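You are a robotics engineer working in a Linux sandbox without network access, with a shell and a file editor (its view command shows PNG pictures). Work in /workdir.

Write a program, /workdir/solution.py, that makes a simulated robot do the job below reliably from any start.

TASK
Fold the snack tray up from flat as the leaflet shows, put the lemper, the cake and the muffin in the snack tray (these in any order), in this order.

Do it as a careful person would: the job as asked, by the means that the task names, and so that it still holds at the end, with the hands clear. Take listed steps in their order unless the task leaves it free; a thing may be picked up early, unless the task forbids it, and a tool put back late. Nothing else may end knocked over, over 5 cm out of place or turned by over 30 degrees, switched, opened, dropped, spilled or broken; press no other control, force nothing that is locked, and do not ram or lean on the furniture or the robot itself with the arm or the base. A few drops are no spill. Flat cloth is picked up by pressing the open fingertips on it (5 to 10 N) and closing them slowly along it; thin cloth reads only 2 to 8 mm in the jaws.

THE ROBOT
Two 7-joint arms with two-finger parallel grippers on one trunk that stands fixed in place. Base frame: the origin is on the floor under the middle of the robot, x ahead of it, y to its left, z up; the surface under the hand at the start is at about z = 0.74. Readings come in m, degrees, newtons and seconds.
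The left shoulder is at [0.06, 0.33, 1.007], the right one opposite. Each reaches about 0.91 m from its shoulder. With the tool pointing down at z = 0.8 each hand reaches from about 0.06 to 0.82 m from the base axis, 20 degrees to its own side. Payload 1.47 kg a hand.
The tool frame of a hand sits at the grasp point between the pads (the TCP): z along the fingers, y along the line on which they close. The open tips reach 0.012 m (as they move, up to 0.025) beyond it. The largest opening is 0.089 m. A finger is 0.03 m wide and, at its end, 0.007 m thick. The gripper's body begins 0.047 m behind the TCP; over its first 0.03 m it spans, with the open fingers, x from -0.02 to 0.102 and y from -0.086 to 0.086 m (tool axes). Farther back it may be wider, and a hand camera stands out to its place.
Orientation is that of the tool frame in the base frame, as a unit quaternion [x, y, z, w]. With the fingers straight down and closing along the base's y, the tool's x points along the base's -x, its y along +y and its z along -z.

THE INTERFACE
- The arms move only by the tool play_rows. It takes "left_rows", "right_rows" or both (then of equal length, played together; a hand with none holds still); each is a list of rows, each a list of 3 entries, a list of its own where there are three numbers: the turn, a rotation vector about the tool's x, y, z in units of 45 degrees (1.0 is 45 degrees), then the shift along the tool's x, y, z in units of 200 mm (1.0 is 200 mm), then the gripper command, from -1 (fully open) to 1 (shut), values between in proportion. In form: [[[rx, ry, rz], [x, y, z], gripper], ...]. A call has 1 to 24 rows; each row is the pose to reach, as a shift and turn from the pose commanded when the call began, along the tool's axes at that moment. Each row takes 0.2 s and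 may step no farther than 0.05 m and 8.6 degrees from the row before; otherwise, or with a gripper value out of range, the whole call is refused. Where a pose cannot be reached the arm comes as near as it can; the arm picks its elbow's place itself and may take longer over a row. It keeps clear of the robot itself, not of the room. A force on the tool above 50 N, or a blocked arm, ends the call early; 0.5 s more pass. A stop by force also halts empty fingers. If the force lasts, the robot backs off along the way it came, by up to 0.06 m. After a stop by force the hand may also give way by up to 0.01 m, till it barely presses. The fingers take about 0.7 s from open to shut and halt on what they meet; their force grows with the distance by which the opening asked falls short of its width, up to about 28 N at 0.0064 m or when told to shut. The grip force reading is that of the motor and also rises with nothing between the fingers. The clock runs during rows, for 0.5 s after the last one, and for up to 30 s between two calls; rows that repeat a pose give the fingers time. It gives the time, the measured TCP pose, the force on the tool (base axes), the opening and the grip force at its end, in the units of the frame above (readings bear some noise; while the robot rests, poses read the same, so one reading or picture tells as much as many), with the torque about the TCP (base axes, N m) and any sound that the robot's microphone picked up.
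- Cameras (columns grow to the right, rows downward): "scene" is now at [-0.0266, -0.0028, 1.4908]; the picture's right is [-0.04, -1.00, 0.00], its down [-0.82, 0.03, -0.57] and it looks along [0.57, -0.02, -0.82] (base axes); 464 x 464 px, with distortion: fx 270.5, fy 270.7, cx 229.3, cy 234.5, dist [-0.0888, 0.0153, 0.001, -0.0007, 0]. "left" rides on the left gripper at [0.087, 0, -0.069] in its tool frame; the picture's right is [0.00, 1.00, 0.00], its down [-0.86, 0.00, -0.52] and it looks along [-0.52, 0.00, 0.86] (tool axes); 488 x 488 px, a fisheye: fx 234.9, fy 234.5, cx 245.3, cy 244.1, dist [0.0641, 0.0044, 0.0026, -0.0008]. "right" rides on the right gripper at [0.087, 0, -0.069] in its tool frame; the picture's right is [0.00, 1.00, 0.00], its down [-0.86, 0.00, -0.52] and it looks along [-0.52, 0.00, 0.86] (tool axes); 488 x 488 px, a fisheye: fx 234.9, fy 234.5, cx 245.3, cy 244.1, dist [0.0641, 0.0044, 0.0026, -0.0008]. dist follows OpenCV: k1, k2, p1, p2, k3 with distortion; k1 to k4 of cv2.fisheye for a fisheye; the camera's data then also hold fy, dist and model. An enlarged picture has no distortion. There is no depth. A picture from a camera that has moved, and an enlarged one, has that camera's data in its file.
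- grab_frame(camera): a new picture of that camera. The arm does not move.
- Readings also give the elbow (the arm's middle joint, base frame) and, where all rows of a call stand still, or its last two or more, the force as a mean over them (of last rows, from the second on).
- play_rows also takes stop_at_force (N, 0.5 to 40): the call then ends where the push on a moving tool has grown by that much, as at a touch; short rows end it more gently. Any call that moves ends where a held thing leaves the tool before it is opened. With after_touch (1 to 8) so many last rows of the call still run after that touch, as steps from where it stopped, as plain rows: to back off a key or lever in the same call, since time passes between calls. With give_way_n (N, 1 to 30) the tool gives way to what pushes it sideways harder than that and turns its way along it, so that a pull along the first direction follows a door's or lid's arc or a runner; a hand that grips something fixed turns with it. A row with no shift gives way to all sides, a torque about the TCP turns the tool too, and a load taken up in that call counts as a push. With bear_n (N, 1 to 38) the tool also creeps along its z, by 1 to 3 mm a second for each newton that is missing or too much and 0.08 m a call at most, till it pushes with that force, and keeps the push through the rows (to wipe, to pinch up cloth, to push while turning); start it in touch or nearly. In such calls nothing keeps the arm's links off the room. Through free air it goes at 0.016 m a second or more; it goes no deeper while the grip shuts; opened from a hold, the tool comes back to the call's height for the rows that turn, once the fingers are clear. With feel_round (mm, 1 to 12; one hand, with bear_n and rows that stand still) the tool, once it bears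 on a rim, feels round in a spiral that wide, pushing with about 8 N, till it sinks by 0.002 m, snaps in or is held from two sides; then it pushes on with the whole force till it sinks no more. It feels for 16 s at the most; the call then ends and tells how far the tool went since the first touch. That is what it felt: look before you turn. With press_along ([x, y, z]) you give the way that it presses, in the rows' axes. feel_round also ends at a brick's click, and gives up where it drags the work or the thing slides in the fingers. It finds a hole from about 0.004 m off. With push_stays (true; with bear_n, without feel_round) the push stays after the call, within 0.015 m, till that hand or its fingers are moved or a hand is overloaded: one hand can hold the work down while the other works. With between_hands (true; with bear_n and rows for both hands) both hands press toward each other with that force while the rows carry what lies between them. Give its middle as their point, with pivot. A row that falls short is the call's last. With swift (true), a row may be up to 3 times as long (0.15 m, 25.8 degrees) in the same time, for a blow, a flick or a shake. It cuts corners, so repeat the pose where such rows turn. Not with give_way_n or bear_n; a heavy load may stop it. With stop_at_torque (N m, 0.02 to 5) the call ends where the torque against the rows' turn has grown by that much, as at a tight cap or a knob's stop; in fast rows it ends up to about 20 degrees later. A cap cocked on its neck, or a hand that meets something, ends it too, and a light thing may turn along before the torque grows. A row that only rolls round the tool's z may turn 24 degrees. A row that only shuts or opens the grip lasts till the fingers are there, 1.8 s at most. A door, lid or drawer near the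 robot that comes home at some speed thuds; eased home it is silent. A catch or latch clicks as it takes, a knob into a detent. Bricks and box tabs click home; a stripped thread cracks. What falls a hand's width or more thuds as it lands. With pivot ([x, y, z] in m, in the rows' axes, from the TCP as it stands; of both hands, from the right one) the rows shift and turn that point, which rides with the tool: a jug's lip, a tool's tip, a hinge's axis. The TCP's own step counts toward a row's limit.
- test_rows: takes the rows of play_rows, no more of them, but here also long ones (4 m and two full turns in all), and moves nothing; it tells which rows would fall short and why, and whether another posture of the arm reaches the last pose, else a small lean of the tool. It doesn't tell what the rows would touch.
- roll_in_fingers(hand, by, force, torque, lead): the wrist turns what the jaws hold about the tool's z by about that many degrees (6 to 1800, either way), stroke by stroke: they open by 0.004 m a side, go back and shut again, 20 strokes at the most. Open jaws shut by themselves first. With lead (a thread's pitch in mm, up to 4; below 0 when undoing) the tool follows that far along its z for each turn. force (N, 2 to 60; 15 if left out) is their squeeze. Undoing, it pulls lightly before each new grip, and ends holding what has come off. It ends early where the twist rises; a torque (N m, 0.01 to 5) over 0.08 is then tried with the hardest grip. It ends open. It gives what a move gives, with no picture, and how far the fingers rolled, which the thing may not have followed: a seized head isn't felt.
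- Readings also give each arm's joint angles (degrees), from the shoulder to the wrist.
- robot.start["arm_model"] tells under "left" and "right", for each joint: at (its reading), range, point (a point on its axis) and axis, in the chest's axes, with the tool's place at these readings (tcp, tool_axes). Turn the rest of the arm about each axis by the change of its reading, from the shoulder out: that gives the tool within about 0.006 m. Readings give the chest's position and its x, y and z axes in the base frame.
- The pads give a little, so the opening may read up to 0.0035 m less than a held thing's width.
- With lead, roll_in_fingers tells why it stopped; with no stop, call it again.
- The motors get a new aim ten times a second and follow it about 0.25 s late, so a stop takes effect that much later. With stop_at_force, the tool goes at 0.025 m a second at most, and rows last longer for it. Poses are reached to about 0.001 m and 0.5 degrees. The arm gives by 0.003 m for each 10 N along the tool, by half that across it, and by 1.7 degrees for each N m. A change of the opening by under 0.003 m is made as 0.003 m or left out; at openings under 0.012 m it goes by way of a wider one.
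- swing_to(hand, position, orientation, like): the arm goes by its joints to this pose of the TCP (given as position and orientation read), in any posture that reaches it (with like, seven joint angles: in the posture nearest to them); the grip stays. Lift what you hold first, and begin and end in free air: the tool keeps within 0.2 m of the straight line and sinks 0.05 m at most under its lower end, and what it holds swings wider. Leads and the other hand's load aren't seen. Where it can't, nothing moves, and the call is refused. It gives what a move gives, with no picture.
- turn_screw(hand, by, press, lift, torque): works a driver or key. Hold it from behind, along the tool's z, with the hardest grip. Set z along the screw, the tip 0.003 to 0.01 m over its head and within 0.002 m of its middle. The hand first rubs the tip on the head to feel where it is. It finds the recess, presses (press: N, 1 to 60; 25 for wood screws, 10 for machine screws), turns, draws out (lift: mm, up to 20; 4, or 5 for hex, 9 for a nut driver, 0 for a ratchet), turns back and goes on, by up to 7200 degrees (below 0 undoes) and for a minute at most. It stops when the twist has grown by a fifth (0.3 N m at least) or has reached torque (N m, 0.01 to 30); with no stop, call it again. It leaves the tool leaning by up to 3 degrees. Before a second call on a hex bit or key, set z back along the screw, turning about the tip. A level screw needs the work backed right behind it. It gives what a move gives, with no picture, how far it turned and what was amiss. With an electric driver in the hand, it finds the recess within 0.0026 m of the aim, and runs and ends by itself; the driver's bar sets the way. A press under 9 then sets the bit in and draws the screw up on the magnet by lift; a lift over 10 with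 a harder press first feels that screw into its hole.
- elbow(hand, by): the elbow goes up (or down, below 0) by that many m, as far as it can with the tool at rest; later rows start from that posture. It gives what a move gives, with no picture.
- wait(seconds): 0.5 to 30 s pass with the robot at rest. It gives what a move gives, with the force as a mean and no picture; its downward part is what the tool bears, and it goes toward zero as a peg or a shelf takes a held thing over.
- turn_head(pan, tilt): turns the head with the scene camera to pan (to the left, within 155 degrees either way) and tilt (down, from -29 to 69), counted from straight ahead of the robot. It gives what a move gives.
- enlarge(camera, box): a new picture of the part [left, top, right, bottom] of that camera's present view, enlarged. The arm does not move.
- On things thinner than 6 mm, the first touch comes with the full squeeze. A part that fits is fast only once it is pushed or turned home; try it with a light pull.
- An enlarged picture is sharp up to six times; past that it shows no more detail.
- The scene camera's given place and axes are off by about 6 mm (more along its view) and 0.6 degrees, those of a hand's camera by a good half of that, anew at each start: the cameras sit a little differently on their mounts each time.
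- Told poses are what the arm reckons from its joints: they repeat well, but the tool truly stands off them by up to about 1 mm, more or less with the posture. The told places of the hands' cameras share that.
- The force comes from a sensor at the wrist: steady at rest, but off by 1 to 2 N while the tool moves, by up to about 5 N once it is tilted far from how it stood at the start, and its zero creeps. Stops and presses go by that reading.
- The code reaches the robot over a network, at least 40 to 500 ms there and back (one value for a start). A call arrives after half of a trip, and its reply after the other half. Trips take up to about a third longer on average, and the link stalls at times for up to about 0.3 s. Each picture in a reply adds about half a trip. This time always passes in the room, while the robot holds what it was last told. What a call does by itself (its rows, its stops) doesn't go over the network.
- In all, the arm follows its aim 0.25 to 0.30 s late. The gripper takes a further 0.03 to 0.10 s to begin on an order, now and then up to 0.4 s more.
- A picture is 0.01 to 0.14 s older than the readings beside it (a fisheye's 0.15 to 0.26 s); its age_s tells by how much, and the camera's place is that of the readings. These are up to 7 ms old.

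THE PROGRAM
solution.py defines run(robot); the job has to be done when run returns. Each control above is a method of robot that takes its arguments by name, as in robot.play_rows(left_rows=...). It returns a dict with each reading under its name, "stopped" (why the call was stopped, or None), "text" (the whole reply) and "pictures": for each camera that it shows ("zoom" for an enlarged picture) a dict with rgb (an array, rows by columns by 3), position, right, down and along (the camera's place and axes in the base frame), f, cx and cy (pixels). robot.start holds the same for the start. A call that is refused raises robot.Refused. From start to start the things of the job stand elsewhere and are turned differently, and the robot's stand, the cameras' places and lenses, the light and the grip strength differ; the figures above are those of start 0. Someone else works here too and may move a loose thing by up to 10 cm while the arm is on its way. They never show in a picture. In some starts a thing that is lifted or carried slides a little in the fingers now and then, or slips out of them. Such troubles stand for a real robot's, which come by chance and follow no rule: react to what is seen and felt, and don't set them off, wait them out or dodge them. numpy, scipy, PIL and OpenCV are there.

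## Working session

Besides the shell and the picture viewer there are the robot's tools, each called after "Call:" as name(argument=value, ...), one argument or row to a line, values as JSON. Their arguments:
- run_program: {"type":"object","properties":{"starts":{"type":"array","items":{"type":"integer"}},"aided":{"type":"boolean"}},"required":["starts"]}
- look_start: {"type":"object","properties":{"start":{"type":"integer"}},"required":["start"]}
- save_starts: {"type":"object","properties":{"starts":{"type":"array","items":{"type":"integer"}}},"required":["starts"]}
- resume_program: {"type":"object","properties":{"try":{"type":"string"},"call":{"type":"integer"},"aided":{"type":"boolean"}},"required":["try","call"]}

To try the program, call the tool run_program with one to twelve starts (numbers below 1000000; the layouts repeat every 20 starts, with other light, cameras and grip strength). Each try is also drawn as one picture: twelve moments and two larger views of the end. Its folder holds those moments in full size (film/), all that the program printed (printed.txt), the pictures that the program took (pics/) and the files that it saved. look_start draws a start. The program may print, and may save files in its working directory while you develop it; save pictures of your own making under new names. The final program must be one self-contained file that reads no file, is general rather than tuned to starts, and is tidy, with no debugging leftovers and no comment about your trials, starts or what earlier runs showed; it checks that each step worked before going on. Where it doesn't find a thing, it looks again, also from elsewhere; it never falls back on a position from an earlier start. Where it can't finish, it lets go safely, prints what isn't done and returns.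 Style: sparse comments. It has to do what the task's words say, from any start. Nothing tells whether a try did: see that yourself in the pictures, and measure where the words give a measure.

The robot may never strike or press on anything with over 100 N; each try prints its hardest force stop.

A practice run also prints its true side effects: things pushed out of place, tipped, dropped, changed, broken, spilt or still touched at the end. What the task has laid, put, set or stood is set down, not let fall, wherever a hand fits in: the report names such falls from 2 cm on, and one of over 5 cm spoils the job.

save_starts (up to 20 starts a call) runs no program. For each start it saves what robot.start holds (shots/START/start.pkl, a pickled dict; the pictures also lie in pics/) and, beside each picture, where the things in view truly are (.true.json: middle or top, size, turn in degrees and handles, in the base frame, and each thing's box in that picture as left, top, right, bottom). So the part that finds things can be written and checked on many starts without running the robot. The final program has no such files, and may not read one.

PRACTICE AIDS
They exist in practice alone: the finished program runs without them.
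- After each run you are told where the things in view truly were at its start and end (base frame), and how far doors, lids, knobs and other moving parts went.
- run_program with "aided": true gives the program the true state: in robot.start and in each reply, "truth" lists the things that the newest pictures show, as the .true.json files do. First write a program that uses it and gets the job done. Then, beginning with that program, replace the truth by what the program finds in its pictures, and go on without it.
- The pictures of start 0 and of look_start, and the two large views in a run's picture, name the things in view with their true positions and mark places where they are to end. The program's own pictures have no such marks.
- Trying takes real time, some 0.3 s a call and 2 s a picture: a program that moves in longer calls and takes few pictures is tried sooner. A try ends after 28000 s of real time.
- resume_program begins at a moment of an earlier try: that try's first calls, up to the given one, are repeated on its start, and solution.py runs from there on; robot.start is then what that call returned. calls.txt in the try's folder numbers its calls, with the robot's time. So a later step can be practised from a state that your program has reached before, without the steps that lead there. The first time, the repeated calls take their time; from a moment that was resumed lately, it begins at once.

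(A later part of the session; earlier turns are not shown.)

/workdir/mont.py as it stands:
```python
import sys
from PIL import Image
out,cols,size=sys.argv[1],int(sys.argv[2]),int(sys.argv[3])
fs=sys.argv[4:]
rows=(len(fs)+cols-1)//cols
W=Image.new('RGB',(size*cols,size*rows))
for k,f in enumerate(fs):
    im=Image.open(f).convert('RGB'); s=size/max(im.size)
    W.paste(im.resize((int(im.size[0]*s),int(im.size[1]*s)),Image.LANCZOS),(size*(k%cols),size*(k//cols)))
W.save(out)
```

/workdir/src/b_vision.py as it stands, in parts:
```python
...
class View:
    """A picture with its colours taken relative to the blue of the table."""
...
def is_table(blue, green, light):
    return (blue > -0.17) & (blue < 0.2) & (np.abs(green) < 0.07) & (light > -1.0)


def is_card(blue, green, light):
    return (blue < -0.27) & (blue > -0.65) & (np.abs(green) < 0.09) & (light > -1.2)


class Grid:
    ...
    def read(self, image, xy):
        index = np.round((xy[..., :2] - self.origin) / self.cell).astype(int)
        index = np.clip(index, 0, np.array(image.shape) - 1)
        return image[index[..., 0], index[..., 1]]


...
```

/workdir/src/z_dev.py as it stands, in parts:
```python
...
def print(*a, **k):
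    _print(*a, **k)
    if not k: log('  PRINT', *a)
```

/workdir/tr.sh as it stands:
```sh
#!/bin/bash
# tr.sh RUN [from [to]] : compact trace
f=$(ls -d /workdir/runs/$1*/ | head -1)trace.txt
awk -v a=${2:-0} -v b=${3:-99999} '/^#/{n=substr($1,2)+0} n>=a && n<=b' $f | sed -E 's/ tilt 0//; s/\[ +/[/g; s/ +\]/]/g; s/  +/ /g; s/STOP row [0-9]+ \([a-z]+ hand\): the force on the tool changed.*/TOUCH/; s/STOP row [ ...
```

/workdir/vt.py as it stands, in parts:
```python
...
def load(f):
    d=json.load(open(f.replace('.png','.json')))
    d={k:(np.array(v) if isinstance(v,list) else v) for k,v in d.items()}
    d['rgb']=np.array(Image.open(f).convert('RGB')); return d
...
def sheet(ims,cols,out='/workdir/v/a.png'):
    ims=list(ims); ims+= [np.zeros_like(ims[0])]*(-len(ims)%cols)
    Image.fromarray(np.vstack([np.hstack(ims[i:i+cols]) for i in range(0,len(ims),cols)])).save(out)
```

```bash
cd /workdir && ./tr.sh 052_start1 | sed -E 's/work.<lambda>.//; s/work.//; s/ L 0\/0 0\/0\/0 R 0\/0 0\/0\/0//g' | cut -c1-250 | head -75; ls -l --time-style=full-iso runs/052*/printed.txt runs/052*/solution.py
```

```text
#2 4.6 prepare.survey.swing L [264.7 14.6 267.8] w89.0 F[-0.4,0.2,0.2] q[-31,-24,-1,132,0,72,-60] | [0.442 0.268 105.] W 0/0 L 0/0 0/0/0 R 0/0 0/0/-0
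#3 7.8 prepare.survey.swing R [-740.3 283.4 268.2] w89.0 F[-0.1,-0.2,0.3] q[-31,-24,-1,131,0,72,-60] | [0.442 0.268 105.] W 0/0 L 0/0 0/0/0 R 0/0 0/0/-0
#4 9.4 prepare.survey | [0.442 0.268 105.] W 0/0 L 0/0 0/0/0 R 0/0 0/0/-0
 FIT @6 err [11.3 1.6] -0.7 agree 0.98 moved 2.9 seen W 0/0 | [0.442 0.268 105.] W 0/0 L 0/0 0/0/0 R 0/0 0/0/-0
#7 14.3 prepare.survey.look.travel L [11.5 1.8 104.4] w0.0 F[-0.4,0.2,0.1] q[-8,-8,16,143,3,45,-70] | [0.442 0.268 105.] W 0/0 L 0/0 0/0/0 R 0/0 0/0/-0
 FIT @9 err [-3.7 -0.8] -0.8 agree 1.00 moved 15.2 seen W 0/0 | [0.442 0.268 105.] W 0/0 L 0/0 0/0/0 R 0/0 0/0/-0
#10 18.7 prepare.shift_blank.travel L [170.4 -85.5 90.5] w14.1 F[0.1,0.1,0.1] q[-18,3,2,133,0,44,-92] | [0.442 0.268 105.] W 0/0 L 0/0 0/0/0 R 0/0 0/0/-0
#11 23.1 prepare.shift_blank.travel R [-177.3 83.7 89.5] w13.4 F[-0.1,0.0,0.1] q[15,24,38,111,-19,51,-42] | [0.442 0.268 105.] W 0/0 L 0/0 0/0/0 R 0/0 0/0/-0
 FIT @15 err [-1.9 -0.5] -0.4 agree 0.65 moved 2.1 seen W 0/0 | [0.442 0.268 105.] W 0/0 L 0/0 0/0/0 R 0/0 0/0/-0
 FIT @15 err [-1.9 -0.5] -0.4 agree 0.65 moved 0.9 seen W 0/0 | [0.442 0.268 105.] W 0/0 L 0/0 0/0/0 R 0/0 0/0/-0
#16 29.6 prepare.shift_blank L [172.4 -84.1 13.4] w14.1 F[-0.2,0.2,0.0] q[-18,13,2,136,-1,31,-92] | [0.442 0.268 105.] W 0/0 L 0/0 0/0/0 R 0/0 0/0/-0
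#17 32.0 prepare.shift_blank.land.lower L [172. -84.4 0.3] w14.1 F[-0.1,0.2,0.8] q[-18,16,2,136,-1,28,-92] | [0.442 0.268 105.] W 0/0 TOUCH
#18 34.0 prepare.shift_blank R [-176. 82.2 13.9] w13.4 F[-0.5,-0.1,0.2] q[18,33,33,112,-26,43,-38] | [0.442 0.268 105.] W 0/0 L 0/0 0/0/0 R 0/0 0/0/-0
#19 36.4 prepare.shift_blank.land.lower R [-176.2 82.8 0.] w13.4 F[0.0,0.0,0.8] q[19,34,32,112,-27,41,-37] | [0.442 0.268 105.] W 0/0 TOUCH
#20 42.2 prepare.shift_blank L [163.2 -67. 0.3] w13.4 F[1.3,3.1,3.9] q[-19,12,5,142,-2,26,-103] R [-161.3 87.1 0.2] w13.1 F[-0.2,-4.0,4.0] q[29,29,31,120,-25,37,-13] | [0.395 0.266 92.] W 0/0 L 0/0 0/0/0 R 0/0 0/0/-0
#21 47.1 prepare.shift_blank L [167.2 -75.1 0.3] w14.1 F[-1.5,-2.1,4.3] q[-22,15,6,137,-3,28,-115] R [-165.2 92.8 0.2] w13.4 F[0.0,-0.2,0.0] q[39,30,30,118,-24,38,6] | [0.372 0.291 80.] W 0/0 L 0/0 0/0/0 R 0/0 0/0/-0
#22 48.6 prepare.shift_blank L [170.9 -75.2 88.9] w14.1 F[-0.5,-0.1,-0.3] q[-22,2,7,134,-1,43,-117] R [-167.7 92.3 89.] w13.4 F[-0.1,-0.1,-0.2] q[34,19,36,117,-14,49,0] | [0.372 0.291 80.] W 0/0 L 0/0 0/0/0 R 0/0 0/0/-0
 FIT @26 err [-2.2 -0.3] -0.0 agree 0.65 moved 12.7 seen W 0/0 | [0.372 0.291 80.] W 0/0 L 0/0 0/0/0 R 0/0 0/0/-0
 FIT @26 err [-2.2 -0.3] -0.0 agree 0.65 moved 6.5 seen W 0/0 | [0.372 0.291 80.] W 0/0 L 0/0 0/0/0 R 0/0 0/0/-0
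#27 55.9 prepare.calibrate.aside L [265. 37. 144.8] w14.1 F[-0.2,0.2,0.0] q[-31,-10,-4,138,-1,52,-117] | [0.372 0.291 80.] W 0/0 L 0/0 0/0/0 R 0/0 0/0/-0
#28 57.9 prepare.calibrate.aside R [-266.4 -55.2 145.7] w13.4 F[-0.2,-0.4,-0.2] q[19,5,29,122,-3,54,-8] | [0.372 0.291 80.] W 0/0 L 0/0 0/0/0 R 0/0 0/0/-0
#29 60.9 prepare.calibrate R [-52.2 -1.3 127.2] w0.0 F[-0.1,-0.4,-0.1] q[42,42,30,74,-21,69,-7] | [0.372 0.291 80.] W 0/0 L 0/0 0/0/0 R 0/0 0/0/-0
#32 66.4 prepare.calibrate R [-32.5 19.7 165.5] w0.0 F[-0.3,-0.4,0.1] q[56,42,14,65,-9,75,79] | [0.372 0.291 80.] W 0/0 L 0/0 0/0/0 R 0/0 0/0/-0
#35 71.8 prepare.calibrate R [-12.1 -0.2 105.3] w0.0 F[-0.2,-0.3,0.3] q[64,50,-2,58,2,71,162] | [0.372 0.291 80.] W 0/0 L 0/0 0/0/0 R 0/0 0/0/-0
#38 77.4 prepare.calibrate.aside R [-266.3 -53.3 146.2] w0.0 F[0.1,-0.1,-0.1] q[56,4,-8,122,0,54,150] | [0.372 0.291 80.] W 0/0 L 0/0 0/0/0 R 0/0 0/0/-0
#39 80.4 prepare.calibrate L [48.1 0.4 126.2] w0.0 F[-0.2,0.2,0.2] q[-15,-24,13,153,7,51,-107] | [0.372 0.291 80.] W 0/0 L 0/0 0/0/0 R 0/0 0/0/-0
#42 85.8 prepare.calibrate L [28.2 19.4 166.2] w0.0 F[0.2,0.3,-0.2] q[-30,-38,29,152,20,63,-26] | [0.372 0.291 80.] W 0/0 L 0/0 0/0/0 R 0/0 0/0/-0
#45 91.5 prepare.calibrate L [7.8 -0.1 105.] w0.0 F[-0.1,0.2,0.1] q[-49,-36,55,154,36,56,57] | [0.372 0.291 80.] W 0/0 L 0/0 0/0/0 R 0/0 0/0/-0
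#48 95.9 prepare.calibrate.aside L [265.9 39.5 146.] w0.0 F[0.3,0.2,-0.1] q[-88,-16,50,138,16,54,73] | [0.372 0.291 80.] W 0/0 L 0/0 0/0/0 R 0/0 0/0/-0
 MOUNTS err [0.6 0.6] -0.2 [0.3715 0.2917 79.7555] agree 0.97 {'left': [0.07,1.89,2.87,-0.16,0.25,-0.07],'right': [-1.97,-2.71,8.42,0.07,-0.07,0.09]}
#49 99.7 wall.__init__.travel.turn_for.swing L [265.1 38.4 146.2] w0.0 F[0.0,0.1,-0.1] q[-36,-10,0,138,0,52,-27] | [0.372 0.291 80.] W 0/0 L 0/0 0/0/0 R 0/0 0/0/-0
#50 103.3 wall.__init__.travel L [5.9 -15. 16.4] w0.0 F[-0.6,0.3,-0.5] q[-15,4,7,149,39,43,-51] | [0.372 0.291 80.] W 0/0 L 0/0 0/0/0 R 0/0 0/0/-0
#51 105.7 wall.__init__.land.lower L [6.5 -15.2 5.] w0.0 F[-0.4,0.7,0.3] q[-15,6,7,149,40,41,-52] | [0.372 0.291 80.] W 0/0 TOUCH
#52 107.9 wall.__init__.bear L [6.4 -14.9 3.1] w0.0 F[-10.7,0.6,32.3] q[-16,7,7,149,40,41,-53] | [0.372 0.291 80.] W 0/0 L 0/0 0/0/0 R 0/0 0/0/-0
#53 110.0 wall.__init__.slide.bear L [6.4 -15. 3.3] w0.0 F[8.2,-6.3,32.2] q[-16,6,8,150,42,40,-55] | [0.371 0.292 80.] W 0/0 L 0/0 0/0/0 R 0/0 0/0/-0
#54 111.6 wall.__init__.slide.bear L [6.4 -15. 3.4] w0.0 F[9.4,-0.8,28.9] q[-16,6,8,150,42,40,-55] | [0.371 0.292 80.] W 0/0 L 0/0 0/0/0 R 0/0 0/0/-0
#55 114.8 wall.look.travel R [-40.5 78.6 105.6] w34.9 F[-0.1,-0.1,0.1] q[69,38,0,79,-1,62,170] | [0.371 0.292 80.] W 0/0 L 0/0 0/0/0 R 0/0 0/0/-0
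 FIT @57 err [-0.6 1.1] -0.2 agree 0.93 moved 1.7 seen W 0/0 | [0.371 0.292 80.] W 0/0 L 0/0 0/0/0 R 0/0 0/0/-0
#58 119.5 wall.lift_edge.travel R [-15. 94.6 16.9] w34.9 F[-0.2,-0.6,-0.2] q[78,49,-7,76,-1,54,174] | [0.371 0.292 80.] W 0/0 L 0/0 0/0/0 R 0/0 0/0/-0
#59 121.9 wall.lift_edge.land.lower R [-15.5 94.6 2.7] w34.9 F[0.0,-0.5,0.2] q[80,51,-11,77,2,52,173] | [0.371 0.292 80.] W 0/0 TOUCH
#60 124.5 wall.lift_edge R [-14.5 86.4 2.7] w35.5 F[-4.0,-0.4,1.3] q[80,51,-11,75,2,53,172] | [0.371 0.292 80.] W 0/0 L 0/0 0/0/0 R 0/0 0/0/-0
#61 126.3 wall.lift_edge.bear R [-14.4 86. 2.5] w36.5 F[-9.4,-0.2,0.9] q[79,52,-10,75,2,53,171] | [0.371 0.292 80.] W 0/0 L 0/0 0/0/0 R 0/0 0/0/-0
#62 128.3 wall.lift_edge.bear R [-14.6 85.1 2.7] w38.1 F[-15.8,-0.1,1.4] q[80,51,-10,76,2,53,172] | [0.371 0.292 80.] W 0/0 L 0/0 0/0/0 R 0/0 0/0/-0
#63 130.2 wall.lift_edge.bear R [-14.3 84.1 6.3] w37.8 F[-14.7,5.3,-0.5] q[80,50,-11,77,2,52,172] | [0.371 0.291 80.] W 4/0 L 0/0 0/0/0 R 0/0 0/0/-0
#64 132.9 wall.lift_edge.bear R [-14.2 83.7 9.3] w38.1 F[-16.3,0.7,-0.5] q[80,51,-11,75,2,54,172] | [0.371 0.291 80.] W 7/0 L 0/0 0/0/0 R 0/0 0/0/-0
#65 134.9 wall.lift_edge.bear R [-17.6 51.5 11.8] w34.9 F[-0.1,-0.6,-0.1] q[78,50,-12,76,1,52,171] | [0.371 0.291 80.] W 0/0 L 0/0 0/0/0 R 0/0 0/0/-0
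 PRINT Trouble with the near wall: the finger lost the card's edge.
#67 138.7 back_off.rise R [-17.9 37.2 23.3] w34.9 F[0.1,-0.9,-0.1] q[77,50,-12,75,2,54,169] | [0.371 0.291 80.] W 0/0 L 0/0 0/0/0 R 0/0 0/0/-0
#68 140.9 back_off.rise R [-17.8 37.2 86.7] w34.9 F[0.1,-0.7,-0.5] q[102,60,-58,70,42,70,150] | [0.371 0.291 80.] W 0/0 L 0/0 0/0/0 R 0/0 0/0/-0
#69 142.4 back_off.rise L [6.6 -12.3 5.] w0.0 F[-0.2,1.3,5.5] q[-15,4,8,152,41,40,-53] | [0.362 0.289 80.] W 0/0 L 0/0 0/0/0 R 0/0 0/0/-0
#70 144.0 back_off.rise L [7.6 -10.7 79.3] w0.0 F[7.2,8.1,-22.4] q[-16,-9,6,151,33,54,-44] | [0.361 0.289 80.] W 0/0 L 0/0 0/0/0 R 0/0 0/0/-0
#71 146.5 prepare.survey.aside L [271. 28.9 144.3] w0.0 F[0.2,-0.3,-0.4] q[-33,-10,-2,138,-1,52,-26] | [0.361 0.289 80.] W 0/0 L 0/0 0/0/0 R 0/0 0/0/-0
#72 148.1 prepare.survey L [226.6 41. 254.7] w0.0 F[-0.5,-0.4,-0.2] q[-33,-24,1,132,0,72,-27] | [0.361 0.289 80.] W 0/0 L 0/0 0/0/0 R 0/0 0/0/-0
#73 149.8 prepare.survey.swing L [227.5 41.4 255.6] w0.0 F[0.0,0.0,-0.3] q[-31,-24,-1,131,0,72,-59] | [0.361 0.289 80.] W 0/0 L 0/0 0/0/0 R 0/0 0/0/-0
#74 153.0 prepare.survey.aside R [-259.8 -64.3 147.] w34.9 F[-0.2,-0.3,0.0] q[124,28,-84,119,33,62,126] | [0.361 0.289 80.] W 0/0 L 0/0 0/0/0 R 0/0 0/0/-0
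#75 156.9 prepare.survey R [-796.9 -137.6 257.3] w34.9 F[-0.3,-0.3,-0.1] q[112,28,-150,131,14,75,137] | [0.361 0.289 80.] W 0/0 L 0/0 0/0/0 R 0/0 0/0/-0
#76 163.6 prepare.survey.swing R [-796.4 -139.2 255.9] w34.9 F[-0.1,-0.3,0.3] q[-31,-24,-1,132,0,73,-59] | [0.361 0.289 80.] W 0/0 L 0/0 0/0/0 R 0/0 0/0/-0
#77 165.1 prepare.survey | [0.361 0.289 80.] W 0/0 L 0/0 0/0/0 R 0/0 0/0/-0
 FIT @79 err [8.7 6.5] 0.1 agree 0.95 moved 2.7 seen W 5/0 | [0.361 0.289 80.] W 0/0 L 0/0 0/0/0 R 0/0 0/0/-0
#80 170.3 prepare.survey.look.travel L [8. 7.5 105.] w0.0 F[0.3,-0.7,-0.2] q[-1,-26,7,159,4,48,-97] | [0.361 0.289 80.] W 0/0 L 0/0 0/0/0 R 0/0 0/0/-0
 FIT @82 err [0.6 -0.] 0.2 agree 1.00 moved 10.4 seen W 0/0 | [0.361 0.289 80.] W 0/0 L 0/0 0/0/0 R 0/0 0/0/-0
#83 176.2 wall.__init__.aside R [-261.5 -65.5 145.1] w34.9 F[0.2,-0.3,0.1] q[9,6,40,121,-5,54,-56] | [0.361 0.289 80.] W 0/0 L 0/0 0/0/0 R 0/0 0/0/-0
#84 178.9 wall.__init__.travel.turn_for.aside L [270.7 28.9 146.1] w0.0 F[0.0,0.1,0.3] q[-25,-11,-11,138,-2,52,-92] | [0.361 0.289 80.] W 0/0 L 0/0 0/0/0 R 0/0 0/0/-0
#85 181.3 wall.__init__.travel.turn_for.swing L [270.5 27.8 146.2] w0.0 F[0.0,-0.3,-0.2] q[-35,-10,-1,138,0,52,-27] | [0.361 0.289 80.] W 0/0 L 0/0 0/0/0 R 0/0 0/0/-0
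#86 184.5 wall.__init__.travel L [5.7 -14.5 62.1] w0.0 F[-0.6,-0.1,0.0] q[-14,-6,5,151,35,50,-45] | [0.361 0.289 80.] W 0/0 L 0/0 0/0/0 R 0/0 0/0/-0
#87 188.7 wall.__init__.land.lower L [5.6 -14.3 4.9] w0.0 F[-0.8,-0.3,0.6] q[-13,4,6,152,41,40,-53] | [0.361 0.289 80.] W 0/0 TOUCH
#88 190.8 wall.__init__.bear L [5.6 -14.2 3.3] w0.0 F[-10.4,-2.1,33.2] q[-13,5,6,151,41,41,-54] | [0.361 0.289 80.] W 0/0 L 0/0 0/0/0 R 0/0 0/0/-0
#89 193.0 wall.__init__.slide.bear L [4.8 -13.3 3.4] w0.0 F[8.9,-4.4,30.3] q[-13,4,6,152,43,39,-55] | [0.361 0.29 80.] W 0/0 L 0/0 0/0/0 R 0/0 0/0/-0
#90 194.6 wall.__init__.slide.bear L [4.8 -13.3 3.3] w0.0 F[9.8,-1.3,29.7] q[-13,4,6,153,43,39,-55] | [0.361 0.29 80.] W 0/0 L 0/0 0/0/0 R 0/0 0/0/-0
#91 199.7 wall.look.travel.turn_for.swing R [-263.2 -66.8 146.5] w34.9 F[-0.2,-0.5,0.1] q[49,4,-2,121,0,54,150] | [0.36 0.29 80.] W 0/0 L 0/0 0/0/0 R 0/0 0/0/-0
#92 201.9 wall.look.travel R [-59.8 -11.4 103.9] w0.0 F[-0.3,-0.4,0.0] q[63,38,-2,80,2,62,160] | [0.36 0.29 80.] W 0/0 L 0/0 0/0/0 R 0/0 0/0/-0
 FIT @94 err [-0.7 -0.6] 0.3 agree 0.94 moved 1.0 seen W 0/0 | [0.36 0.29 80.] W 0/0 L 0/0 0/0/0 R 0/0 0/0/-0
 SHAPE @94 [0,-987,-1582,-1683,-1263,-3249]
 FIT @94 err [-0.7 -0.6] 0.3 agree 0.94 moved 1.0 seen W 0/0 | [0.36 0.29 80.] W 0/0 L 0/0 0/0/0 R 0/0 0/0/-0
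#95 205.8 wall.look.travel R [-40.7 79. 105.2] w34.9 F[-0.5,-0.4,0.1] q[71,37,-1,81,0,62,170] | [0.36 0.29 80.] W 0/0 L 0/0 0/0/0 R 0/0 0/0/-0
-rw-r--r-- 1 agent agent   390 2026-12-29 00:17:29.160707655 +0000 runs/052_start1/printed.txt
-rw-r--r-- 1 agent agent 71779 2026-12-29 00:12:38.336399773 +0000 runs/052_start1/solution.py
-rw-r--r-- 1 agent agent   371 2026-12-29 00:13:58.093933311 +0000 runs/052_start10/printed.txt
-rw-r--r-- 1 agent agent 71779 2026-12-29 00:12:37.793073354 +0000 runs/052_start10/solution.py
-rw-r--r-- 1 agent agent   242 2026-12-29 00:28:03.078338774 +0000 runs/052_start5/printed.txt
-rw-r--r-- 1 agent agent 71779 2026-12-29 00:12:38.084797378 +0000 runs/052_start5/solution.py
```

```bash
cd /workdir && ./tr.sh 052_start10 0 16 | sed -E 's/work.<lambda>.//; s/work.//; s/ L 0\/0 0\/0\/0 R 0\/0 0\/0\/0//g' | cut -c1-250; ls runs/052_start10/; python3 mont.py v/a.png 3 480 runs/052_start10/fit_007.jpg runs/052_start10/fit_010.jpg runs/052_start1/fit_007.jpg
```

```text
#2 4.2 prepare.survey.swing L [475.6 180. 268.6] w88.9 F[-0.2,0.1,0.1] q[-31,-24,-2,132,-1,72,-59] | [0.627 0.088 101.] W 0/0 L 0/0 0/0/0 R 0/0 0/0/-0
#3 7.4 prepare.survey.swing R [-546.2 378.4 268.3] w88.9 F[-0.1,0.0,0.1] q[-31,-24,-1,131,0,72,-60] | [0.627 0.088 101.] W 0/0 L 0/0 0/0/0 R 0/0 0/0/-0
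#4 8.8 prepare.survey | [0.627 0.088 101.] W 0/0 L 0/0 0/0/0 R 0/0 0/0/-0
 FIT @6 err [-5.6 0.5] -0.3 agree 0.77 moved 1.6 seen W 0/0 | [0.627 0.088 101.] W 0/0 L 0/0 0/0/0 R 0/0 0/0/-0
#7 14.9 prepare.survey.look.travel L [-6.5 1. 105.5] w0.0 F[-0.1,0.2,-0.1] q[6,36,23,85,-15,61,-47] | [0.627 0.088 101.] W 0/0 L 0/0 0/0/0 R 0/0 0/0/-0
 FIT @9 err [-5.4 1.9] 0.2 agree 0.45 moved 2.2 seen W 0/0 | [0.627 0.088 101.] W 0/0 L 0/0 0/0/0 R 0/0 0/0/-0
 FIT @9 err [-5.4 1.9] 0.2 agree 0.45 moved 8.3 seen W 0/0 | [0.627 0.088 101.] W 0/0 L 0/0 0/0/0 R 0/0 0/0/-0
 PRINT Trouble with the near wall: the tray does not look as it should.
#11 22.6 prepare.survey.aside L [306.4 190.2 147.3] w0.0 F[-0.5,-0.1,-0.1] q[-18,-26,13,150,7,55,-62] | [0.627 0.088 101.] W 0/0 L 0/0 0/0/0 R 0/0 0/0/-0
#12 25.6 prepare.survey L [474.4 177.7 256.5] w0.0 F[-0.5,0.5,-0.2] q[-32,-23,0,131,0,73,-55] | [0.627 0.088 101.] W 0/0 L 0/0 0/0/0 R 0/0 0/0/-0
#13 26.9 prepare.survey.swing L [475.1 179.6 255.8] w0.0 F[-0.5,0.0,-0.3] q[-31,-24,-1,132,0,72,-60] | [0.627 0.088 101.] W 0/0 L 0/0 0/0/0 R 0/0 0/0/-0
#14 28.1 prepare.survey.swing R [-545.9 378.3 268.4] w88.9 F[-0.1,-0.1,0.1] q[-31,-24,-1,131,0,72,-60] | [0.627 0.088 101.] W 0/0 L 0/0 0/0/0 R 0/0 0/0/-0
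#15 29.5 prepare.survey | [0.627 0.088 101.] W 0/0 L 0/0 0/0/0 R 0/0 0/0/-0
 FIT @17 err [-5.6 0.6] -0.3 agree 0.75 moved 1.8 seen W 0/0 | [0.627 0.088 101.] W 0/0 L 0/0 0/0/0 R 0/0 0/0/-0
calls.txt
film
film.png
fit_006.jpg
fit_009.jpg
fit_017.jpg
fit_020.jpg
fit_028.jpg
fit_031.jpg
fit_039.jpg
fit_042.jpg
pics
printed.txt
solution.py
trace.txtTraceback (most recent call last):
  File "/workdir/mont.py", line 8, in <module>
    im=Image.open(f).convert('RGB'); s=size/max(im.size)
       ~~~~~~~~~~^^^
    fp = builtins.open(filename, "rb")
FileNotFoundError: [Errno 2] No such file or directory: 'runs/052_start10/fit_007.jpg'
```

```bash
cd /workdir && cat > t.py <<'E'
exec(open('vt.py').read())
ims=[]
for f in ('052_start10/pics/009_left','052_start10/pics/006_scene','052_start1/pics/015_right'):
    v=View(load(f'runs/{f}.png')); c=np.moveaxis(v.colour,-1,0)
    im=cv2.resize(v.pic['rgb'],(488,488)); m=np.zeros_like(v.pic['rgb']); m[is_table(*c)]=(0,0,255); m[is_card(*c)]=(255,200,0)
    ims+=[im,cv2.resize(m,(488,488))]
    if '009' in f:
        for p in ((244,244),(244,200),(200,150),(300,150),(244,60),(60,244),(400,244),(120,200),(370,200)): print(p, v.pic['rgb'][p[1],p[0]], v.colour[p[1],p[0]])
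sheet(ims,4)
E
python3 t.py; grep -n "PRINT" runs/052_start5/trace.txt | head -3; ./tr.sh 052_start5 | grep -vE "^#" | sed -E 's/seen.*\|/|/' | cut -c1-150 | head -40
```

```text
283:  PRINT Trouble with the left end: the right arm fell short.
302:  PRINT Trouble with the left end: the tray was not found.
315:  PRINT Trouble with the left end: the tray was not found.
 FIT @6 err [0.8 -4.5] 0.9 agree 0.93 moved 3.6 | [0.473 0.256 66.] W 0/0 L 0/0 0/0/0 R 0/0 0/0/-0
 FIT @9 err [-1.7 -1.7] 0.3 agree 0.50 moved 4.5 | [0.473 0.256 66.] W 0/0 L 0/0 0/0/0 R 0/0 0/0/-0
 FIT @9 err [-1.7 -1.7] 0.3 agree 0.50 moved 4.4 | [0.473 0.256 66.] W 0/0 L 0/0 0/0/0 R 0/0 0/0/-0
 FIT @15 err [0.5 -2.2] 0.4 agree 0.65 moved 2.3 | [0.473 0.256 66.] W 0/0 L 0/0 0/0/0 R 0/0 0/0/-0
 FIT @15 err [0.5 -2.2] 0.4 agree 0.65 moved 0.8 | [0.473 0.256 66.] W 0/0 L 0/0 0/0/0 R 0/0 0/0/-0
 FIT @26 err [0.3 -2.3] 0.2 agree 0.62 moved 13.4 | [0.428 0.254 84.] W 0/0 L 0/0 0/0/0 R 0/0 0/0/0
 FIT @26 err [0.4 -2.3] 0.2 agree 0.61 moved 6.6 | [0.428 0.254 84.] W 0/0 L 0/0 0/0/0 R 0/0 0/0/0
 MOUNTS err [-0.3 -0.4] 0.5 [0.4284 0.2537 84.4662] agree 0.96 {'left': [2.73,-1.47,2.94,0.04,0.19,-0.38],'right': [-0.17,0.78,-1.88,-0.0,0.02,-0.19]}
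 FIT @57 err [1.2 0.5] 0.5 agree 0.95 moved 1.8 | [0.428 0.254 84.] W 0/0 L 0/0 0/0/0 R 0/0 0/0/0
 FIT @80 err [0.9 -0.6] 0.7 agree 0.94 moved 0.6 | [0.427 0.254 84.] W 92/0 L -41/0 0/0/0 R -41/0 0/0/0
 SHAPE @80 [0,-1255,-2853,-4030,-4069,-3574]
 FIT @80 err [0.9 -0.6] 0.7 agree 0.94 moved 0.6 | [0.427 0.254 84.] W 92/0 L -41/0 0/0/0 R -41/0 0/0/0
 FIT @95 err [0.7 0.1] 0.6 agree 0.87 moved 5.8 | [0.432 0.258 84.] W 91/0 L -41/0 0/0/0 R -41/0 0/0/0
 FIT @118 err [1.5 0.8] -0.5 agree 0.94 moved 1.2 | [0.432 0.258 85.] W 91/90 L -41/-40 0/0/0 R -41/-40 0/0/0
 SHAPE @118 [0,-1393,-3090,-4208,-4165,-3568]
 FIT @118 err [1.5 0.8] -0.5 agree 0.94 moved 1.2 | [0.432 0.258 85.] W 91/90 L -41/-40 0/0/0 R -41/-40 0/0/0
 FIT @132 err [0.7 -0.1] 0.6 agree 0.94 moved 1.0 | [0.432 0.259 84.] W 91/90 L -41/-40 0/0/0 R -41/-40 0/0/0
 FIT @141 err [1.4 -0.1] 0.6 agree 0.95 moved 0.3 | [0.432 0.258 84.] W 86/85 L 74/74 0/0/0 R -41/-40 0/0/0
 SHAPE @141 [0,-695,-896,-725,-1420,-1621,-928,-1623,-1824]
 FIT @141 err [1.4 -0.1] 0.6 agree 0.95 moved 0.3 | [0.432 0.258 84.] W 86/85 L 74/74 0/0/0 R -41/-40 0/0/0
 FIT @154 err [0.6 -0.7] 0.6 agree 0.94 moved 1.1 | [0.432 0.258 84.] W 86/85 L 74/74 0/0/0 R -41/-40 0/0/0
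 FIT @163 err [0.2 -0.6] 0.7 agree 0.95 moved 0.6 | [0.432 0.259 84.] W 85/83 L 74/74 0/0/0 R 75/76 0/0/0
 SHAPE @163 [0,-684,-876,-693,-1377,-1569,-894,-1578,-1770]
 FIT @163 err [0.2 -0.6] 0.7 agree 0.95 moved 0.6 | [0.432 0.259 84.] W 85/83 L 74/74 0/0/0 R 75/76 0/0/0
 FIT @176 err [-0.8 -0.3] 0.8 agree 0.96 moved 1.2 | [0.433 0.259 84.] W 85/83 L 74/74 0/0/0 R 75/76 0/0/0
 FIT @218 err [1.5 -1.5] 0.2 agree 1.00 moved 1.2 | [0.432 0.257 85.] W 88/88 L 74/74 0/0/0 R 90/90 89/82/97
 SHAPE @218 [0,-1901,-5294,-4362]
 FIT @218 err [1.5 -1.5] 0.2 agree 1.00 moved 1.2 | [0.432 0.257 85.] W 88/88 L 74/74 0/0/0 R 90/90 89/82/97
 FIT @226 err [1.4 -3.7] 0.2 agree 1.00 moved 1.0 | [0.432 0.257 85.] W 88/88 L 74/74 0/0/0 R 90/90 89/82/97
 FIT @229 err [-1.7 1.] 0.0 agree 0.97 moved 5.9 | [0.432 0.257 85.] W 88/88 L 74/74 0/0/0 R 90/90 89/82/97
 FIT @235 err [-0.2 -1.3] 0.3 agree 0.98 moved 3.1 | [0.432 0.257 85.] W 88/88 L 74/74 0/0/0 R 90/90 89/82/97
 FIT @244 err [0.8 -1.7] 0.2 agree 0.99 moved 1.0 | [0.41 0.174 90.] W 88/88 L 74/74 0/0/0 R 90/90 89/81/98
 FIT @255 err [1. -0.1] -0.3 agree 0.84 moved 1.7 | [0.412 0.175 90.] W 88/88 L 74/74 0/0/0 R 90/90 89/81/98
 PRINT Trouble with the left end: the right arm fell short.
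 FIT @316 err [-193.1 -336.6] -89.6 agree 0.16 moved 2.6 | [0.354 0.402 105.] tilt 2 W 91/88 L 74/48 -9/9/8 R 90/90 90/81/98
 FIT @319 err [-204. -335.5] -101.7 agree 0.29 moved 23.9 | [0.354 0.402 105.] tilt 2 W 91/88 L 74/48 -9/9/8 R 90/90 90/81/98
 FIT @322 err [-159.5 -313.7] -12.2 agree 0.33 moved 14.3 | [0.354 0.402 105.] tilt 2 W 91/88 L 74/48 -9/9/8 R 90/90 90/81/98
 FIT @325 err [-205.8 -334.8] -102.1 agree 0.30 moved 32.2 | [0.354 0.402 105.] tilt 2 W 91/88 L 74/48 -9/9/8 R 90/90 90/81/98
 FIT @328 err [-192.7 -333.2] -89.8 agree 0.17 moved 2.0 | [0.354 0.402 105.] tilt 2 W 91/88 L 74/48 -9/9/8 R 90/90 90/81/98
 PRINT Trouble with the left end: the tray was not found.Traceback (most recent call last):
  File "/workdir/t.py", line 4, in <module>
    v=View(load(f'runs/{f}.png')); c=np.moveaxis(v.colour,-1,0)
           ~~~~^^^^^^^^^^^^^^^^^
  File "<string>", line 8, in load
FileNotFoundError: [Errno 2] No such file or directory: 'runs/052_start10/pics/009_left.json'
```

View /workdir/v/a.png

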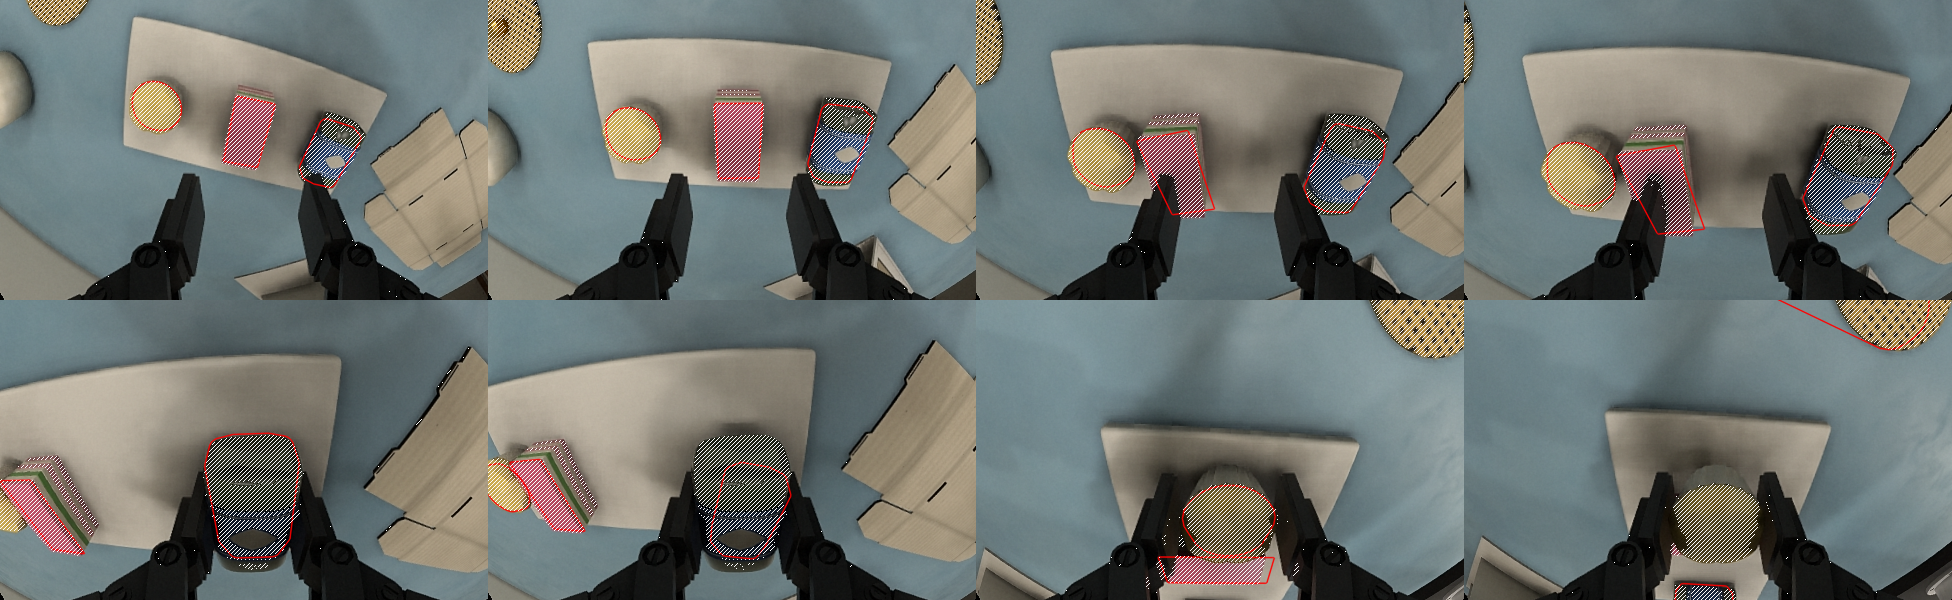

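```bash
cd /workdir && ls runs/052_start10/pics | head -20 | tr '\n' ' '; ./tr.sh 052_start5 244 290 | sed -E 's/work.<lambda>.//; s/work.//; s/last_end.//; s/ R 90.*//; s/W [0-9\/]+ //' | cut -c1-200; python3 mont.py v/a.png 2 488 runs/052_start10/fit_009.jpg runs/052_start5/fit_009.jpg
```

```text
000_left.json 000_left.png 000_right.json 000_right.png 000_scene.json 000_scene.png 007_scene.json 007_scene.png 011_left.json 011_left.png 021_scene.json 021_scene.png 025_left.json 025_left.png 035_scene.json 035_scene.png 039_left.json 039_left.png 049_scene.json 049_scene.png #245 464.2 end.__init__.aside L [271.6 30. 146.] w0.0 F[0.2,0.1,0.1] q[-21,-21,1,148,1,54,-84] | [0.41 0.174 90.] L 74/74 0/0/0
#246 466.1 end.__init__.travel.turn_for.aside R [-269.2 30.4 144.4] w34.8 F[0.2,-0.6,-0.2] q[-1,-12,36,138,10,52,-135] | [0.41 0.174 90.] L 74/74 0/0/0
#247 472.2 end.__init__.travel.turn_for.swing R [-268.8 30.1 145.8] w34.8 F[0.0,-0.2,-0.1] q[24,-10,12,138,2,52,138] | [0.41 0.174 90.] L 74/74 0/0/0
#248 474.8 end.__init__.travel R [-44.7 -1.7 61.9] w0.0 F[0.0,-0.5,-0.2] q[38,27,14,108,-2,40,142] | [0.41 0.174 90.] L 74/74 0/0/0
#249 478.7 end.__init__.land.lower R [-44.1 -1.4 4.9] w0.0 F[-0.1,-0.8,0.5] q[40,33,12,109,-3,32,142] | [0.41 0.174 90.] L 74/74 0/0/0
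#250 480.6 end.__init__.bear R [-43.7 -0.7 4.2] w0.0 F[-7.8,-8.6,27.9] q[40,33,12,109,-3,32,142] | [0.412 0.175 90.] L 74/74 0/0/0
#251 482.2 end.__init__.slide.bear R [-43.7 -0.7 4.6] w0.0 F[-0.1,1.9,26.9] q[40,33,12,110,-3,30,142] | [0.412 0.175 90.] L 74/74 0/0/0
#252 484.7 end.look.travel.turn_for.swing L [270.3 32.3 146.3] w0.0 F[0.3,-0.1,-0.2] q[-20,-21,0,148,0,53,-1] | [0.412 0.175 90.] L 74/74 0/0/0
#253 486.1 end.look.travel L [159.4 1.5 104.4] w29.9 F[0.0,-0.1,-0.2] q[-9,-14,8,149,2,45,-3] | [0.412 0.175 90.] L 74/74 0/0/0
 FIT @255 err [1. -0.1] -0.3 agree 0.84 moved 1.7 seen L 76/75 0/0/0 R 89/89 90/90/90 | [0.412 0.175 90.] W 88/88 L 74/74 0/0/0
#256 489.9 end.lift_edge.travel L [193.2 -1.4 16.2] w29.9 F[0.4,0.3,-0.5] q[-9,2,1,151,15,29,-22] | [0.412 0.175 90.] L 74/74 0/0/0
#257 491.9 end.lift_edge.land.lower L [193.6 -1.7 2.5] w29.9 F[0.4,0.1,-0.1] q[-9,4,1,151,16,26,-23] | [0.412 0.175 90.] L 74/74 0/0/0
#258 494.6 end.lift_edge L [183.2 -1.7 2.4] w31.2 F[-0.4,8.0,1.7] q[-8,4,2,152,15,25,-20] | [0.412 0.175 90.] L 74/74 0/0/0
#259 496.0 end.lift_edge.bear L [183.2 -1.8 2.4] w31.2 F[-0.2,7.9,1.7] q[-8,4,2,152,15,25,-20] | [0.412 0.175 90.] L 74/74 0/0/0
#260 497.7 end.lift_edge.bear L [182.6 -1.3 6.8] w31.7 F[1.2,8.2,0.0] q[-8,4,1,151,15,27,-20] | [0.412 0.175 90.] L 74/74 0/2/2
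#261 499.3 end.lift_edge.bear L [181.8 -1.6 11.9] w31.7 F[0.4,8.2,0.6] q[-8,2,1,151,15,28,-20] | [0.412 0.175 90.] L 74/74 1/5/5
#262 501.0 end.lift_edge.bear L [180.5 -1.5 17.7] w31.7 F[-1.8,8.2,0.8] q[-8,1,1,152,15,29,-20] | [0.412 0.175 90.] L 74/74 1/8/8
#263 502.6 end.lift_edge.bear L [176.7 -1.6 27.6] w31.7 F[0.7,8.2,1.7] q[-8,-1,2,152,14,30,-19] | [0.412 0.175 90.] L 74/74 2/13/13
#264 504.2 end.lift_edge.bear L [171.1 -1.8 35.] w31.2 F[0.8,6.5,2.2] q[-8,-2,2,151,13,32,-17] | [0.412 0.175 90.] L 74/74 0/22/18
#265 505.9 end.lift_edge.bear L [164.7 -1.7 41.1] w31.2 F[-1.7,7.2,5.4] q[-7,-3,2,151,14,33,-16] | [0.412 0.175 90.] L 74/74 0/23/28
#266 509.5 end.lift_edge L [193.4 -0.8 31.] w29.9 F[0.1,-0.2,-0.3] q[-9,-1,0,151,14,32,-22] | [0.412 0.175 90.] L 74/74 0/7/9
#267 510.6 end.roll_end L [217.8 -1.9 29.7] w0.0 F[0.3,0.1,0.1] q[-15,4,-5,145,29,42,-44] | [0.412 0.175 90.] L 74/74 0/7/9
#268 511.8 end.roll_end L [213. -0.6 6.5] w0.0 F[0.5,0.0,-0.2] q[-14,8,-4,145,32,38,-46] | [0.412 0.175 90.] L 74/74 0/7/9
#269 515.5 end.roll_end L [83.8 -0.1 84.3] w0.0 F[0.0,0.1,-0.2] q[-4,-9,6,150,31,44,-22] | [0.412 0.175 90.] L 74/74 4/9/9
#270 516.7 end.roll_end L [91.7 -5.5 76.2] w27.9 F[0.2,0.2,-0.3] q[-5,-7,5,149,30,42,-23] | [0.412 0.175 90.] L 74/74 4/9/9
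#271 518.3 end.roll_end L [99.1 -15.1 62.7] w56.1 F[0.0,0.1,-0.1] q[-5,-3,6,148,28,39,-22] | [0.412 0.175 90.] L 74/74 4/9/9
#272 519.8 end.roll_end L [96.5 -26. 54.1] w56.1 F[-0.1,-0.2,-0.2] q[-4,0,7,146,26,36,-19] | [0.412 0.175 90.] L 74/74 4/9/9
#273 521.0 end.roll_end L [95.3 -30.9 46.9] w56.1 F[0.3,0.4,-0.3] q[-4,2,7,145,26,35,-19] | [0.412 0.175 90.] L 74/74 4/9/9
#274 522.7 end.roll_end L [85.3 -31.5 39.9] w31.9 F[0.0,0.0,-0.2] q[-2,2,8,146,18,32,-9] | [0.412 0.175 90.] L 74/82 4/9/9
#275 525.3 end.roll_end L [84.4 -31.2 5.8] w31.9 F[0.2,0.1,-0.4] q[3,8,8,146,-2,26,12] | [0.412 0.175 90.] L 74/84 4/9/9
#276 527.1 end.roll_end.close_on_wall L [94.2 -31.2 8.4] w12.8 F[0.6,0.0,0.0] q[2,7,7,146,-2,27,10] | [0.412 0.175 90.] L 74/84 4/9/9
#277 528.2 end.roll_end.close_on_wall L [94.6 -31.1 7.8] w2.9 F[-0.9,-2.0,0.4] q[2,7,7,146,-2,26,10] | [0.412 0.175 90.] L 74/90 4/9/9
#278 529.8 end.release.slide.bear R [-44.3 -0.7 3.9] w0.0 F[-7.4,-9.4,29.6] q[41,34,11,109,-3,32,142] | [0.413 0.176 90.] L 74/90 4/9/9
#279 531.1 end.release.rise R [-44.7 -0.5 5.1] w0.0 F[1.2,1.1,3.5] q[40,33,12,109,-2,32,142] | [0.413 0.176 90.] L 74/90 4/9/9
#280 532.3 end.release.rise R [-45.9 3.8 82.8] w0.0 F[0.5,-0.4,0.3] q[39,24,13,108,0,42,141] | [0.415 0.175 91.] L 74/89 4/9/8
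#281 534.3 end.lock_end.travel.turn_for.aside R [-269. 46.5 143.5] w0.0 F[-0.1,-0.4,0.6] q[30,-10,6,137,2,52,138] | [0.416 0.174 92.] L 74/88 4/9/8
#282 539.9 end.lock_end.travel.turn_for.swing R [-264.4 52. 146.1] w0.0 F[0.2,-0.6,0.3] q[35,-10,1,137,0,52,-107] | [0.418 0.173 93.] L 74/87 4/9/8
#283 542.5 end.lock_end.travel R [40.6 48.4 88.6] w0.0 F[0.3,-1.3,-0.2] q[59,30,10,100,-43,48,-83] | [0.419 0.173 93.] L 74/86 4/9/8
#284 544.2 end.lock_end R [100. 35. 68.] w0.0 F[0.2,-1.3,-0.4] q[62,43,10,82,-42,53,-85] | [0.419 0.173 93.] L 74/86 4/9/8
#285 545.6 end.lock_end.press.bear R [98.8 34.5 53.7] w0.0 F[0.2,-1.7,-0.2] q[62,44,10,83,-43,51,-84] | [0.419 0.173 93.] L 74/86 4/9/8
#286 547.1 end.lock_end.press.bear R [99.8 32.6 52.8] w0.0 F[0.5,-3.5,11.3] q[62,45,10,83,-44,51,-84] | [0.419 0.173 93.] L 72/87 4/9/8
#287 548.5 end.lock_end.grip L [96.3 -31. 7.6] w12.8 F[-0.1,0.0,-0.2] q[2,8,7,146,-3,27,11] | [0.418 0.173 93.] tilt 2 L 72/81 4/9/8
#288 550.0 end.lock_end.press.bear R [99.7 31. 52.8] w0.0 F[0.5,-1.9,11.9] q[62,44,10,83,-44,50,-83] | [0.418 0.173 93.] L 72/80 4/9/8
#289 551.6 end.lock_end.grip L [96.2 -30.8 7.9] w2.9 F[-0.2,0.4,-0.4] q[2,8,7,146,-2,26,10] | [0.418 0.173 93.] L 72/87 4/9/8
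#290 553.0 end.lock_end.press.bear R [99.7 30.8 52.6] w0.0 F[-0.1,-4.3,20.3] q[62,44,10,83,-44,50,-83] | [0.418 0.173 93.] L 72/87 3/9/8
```

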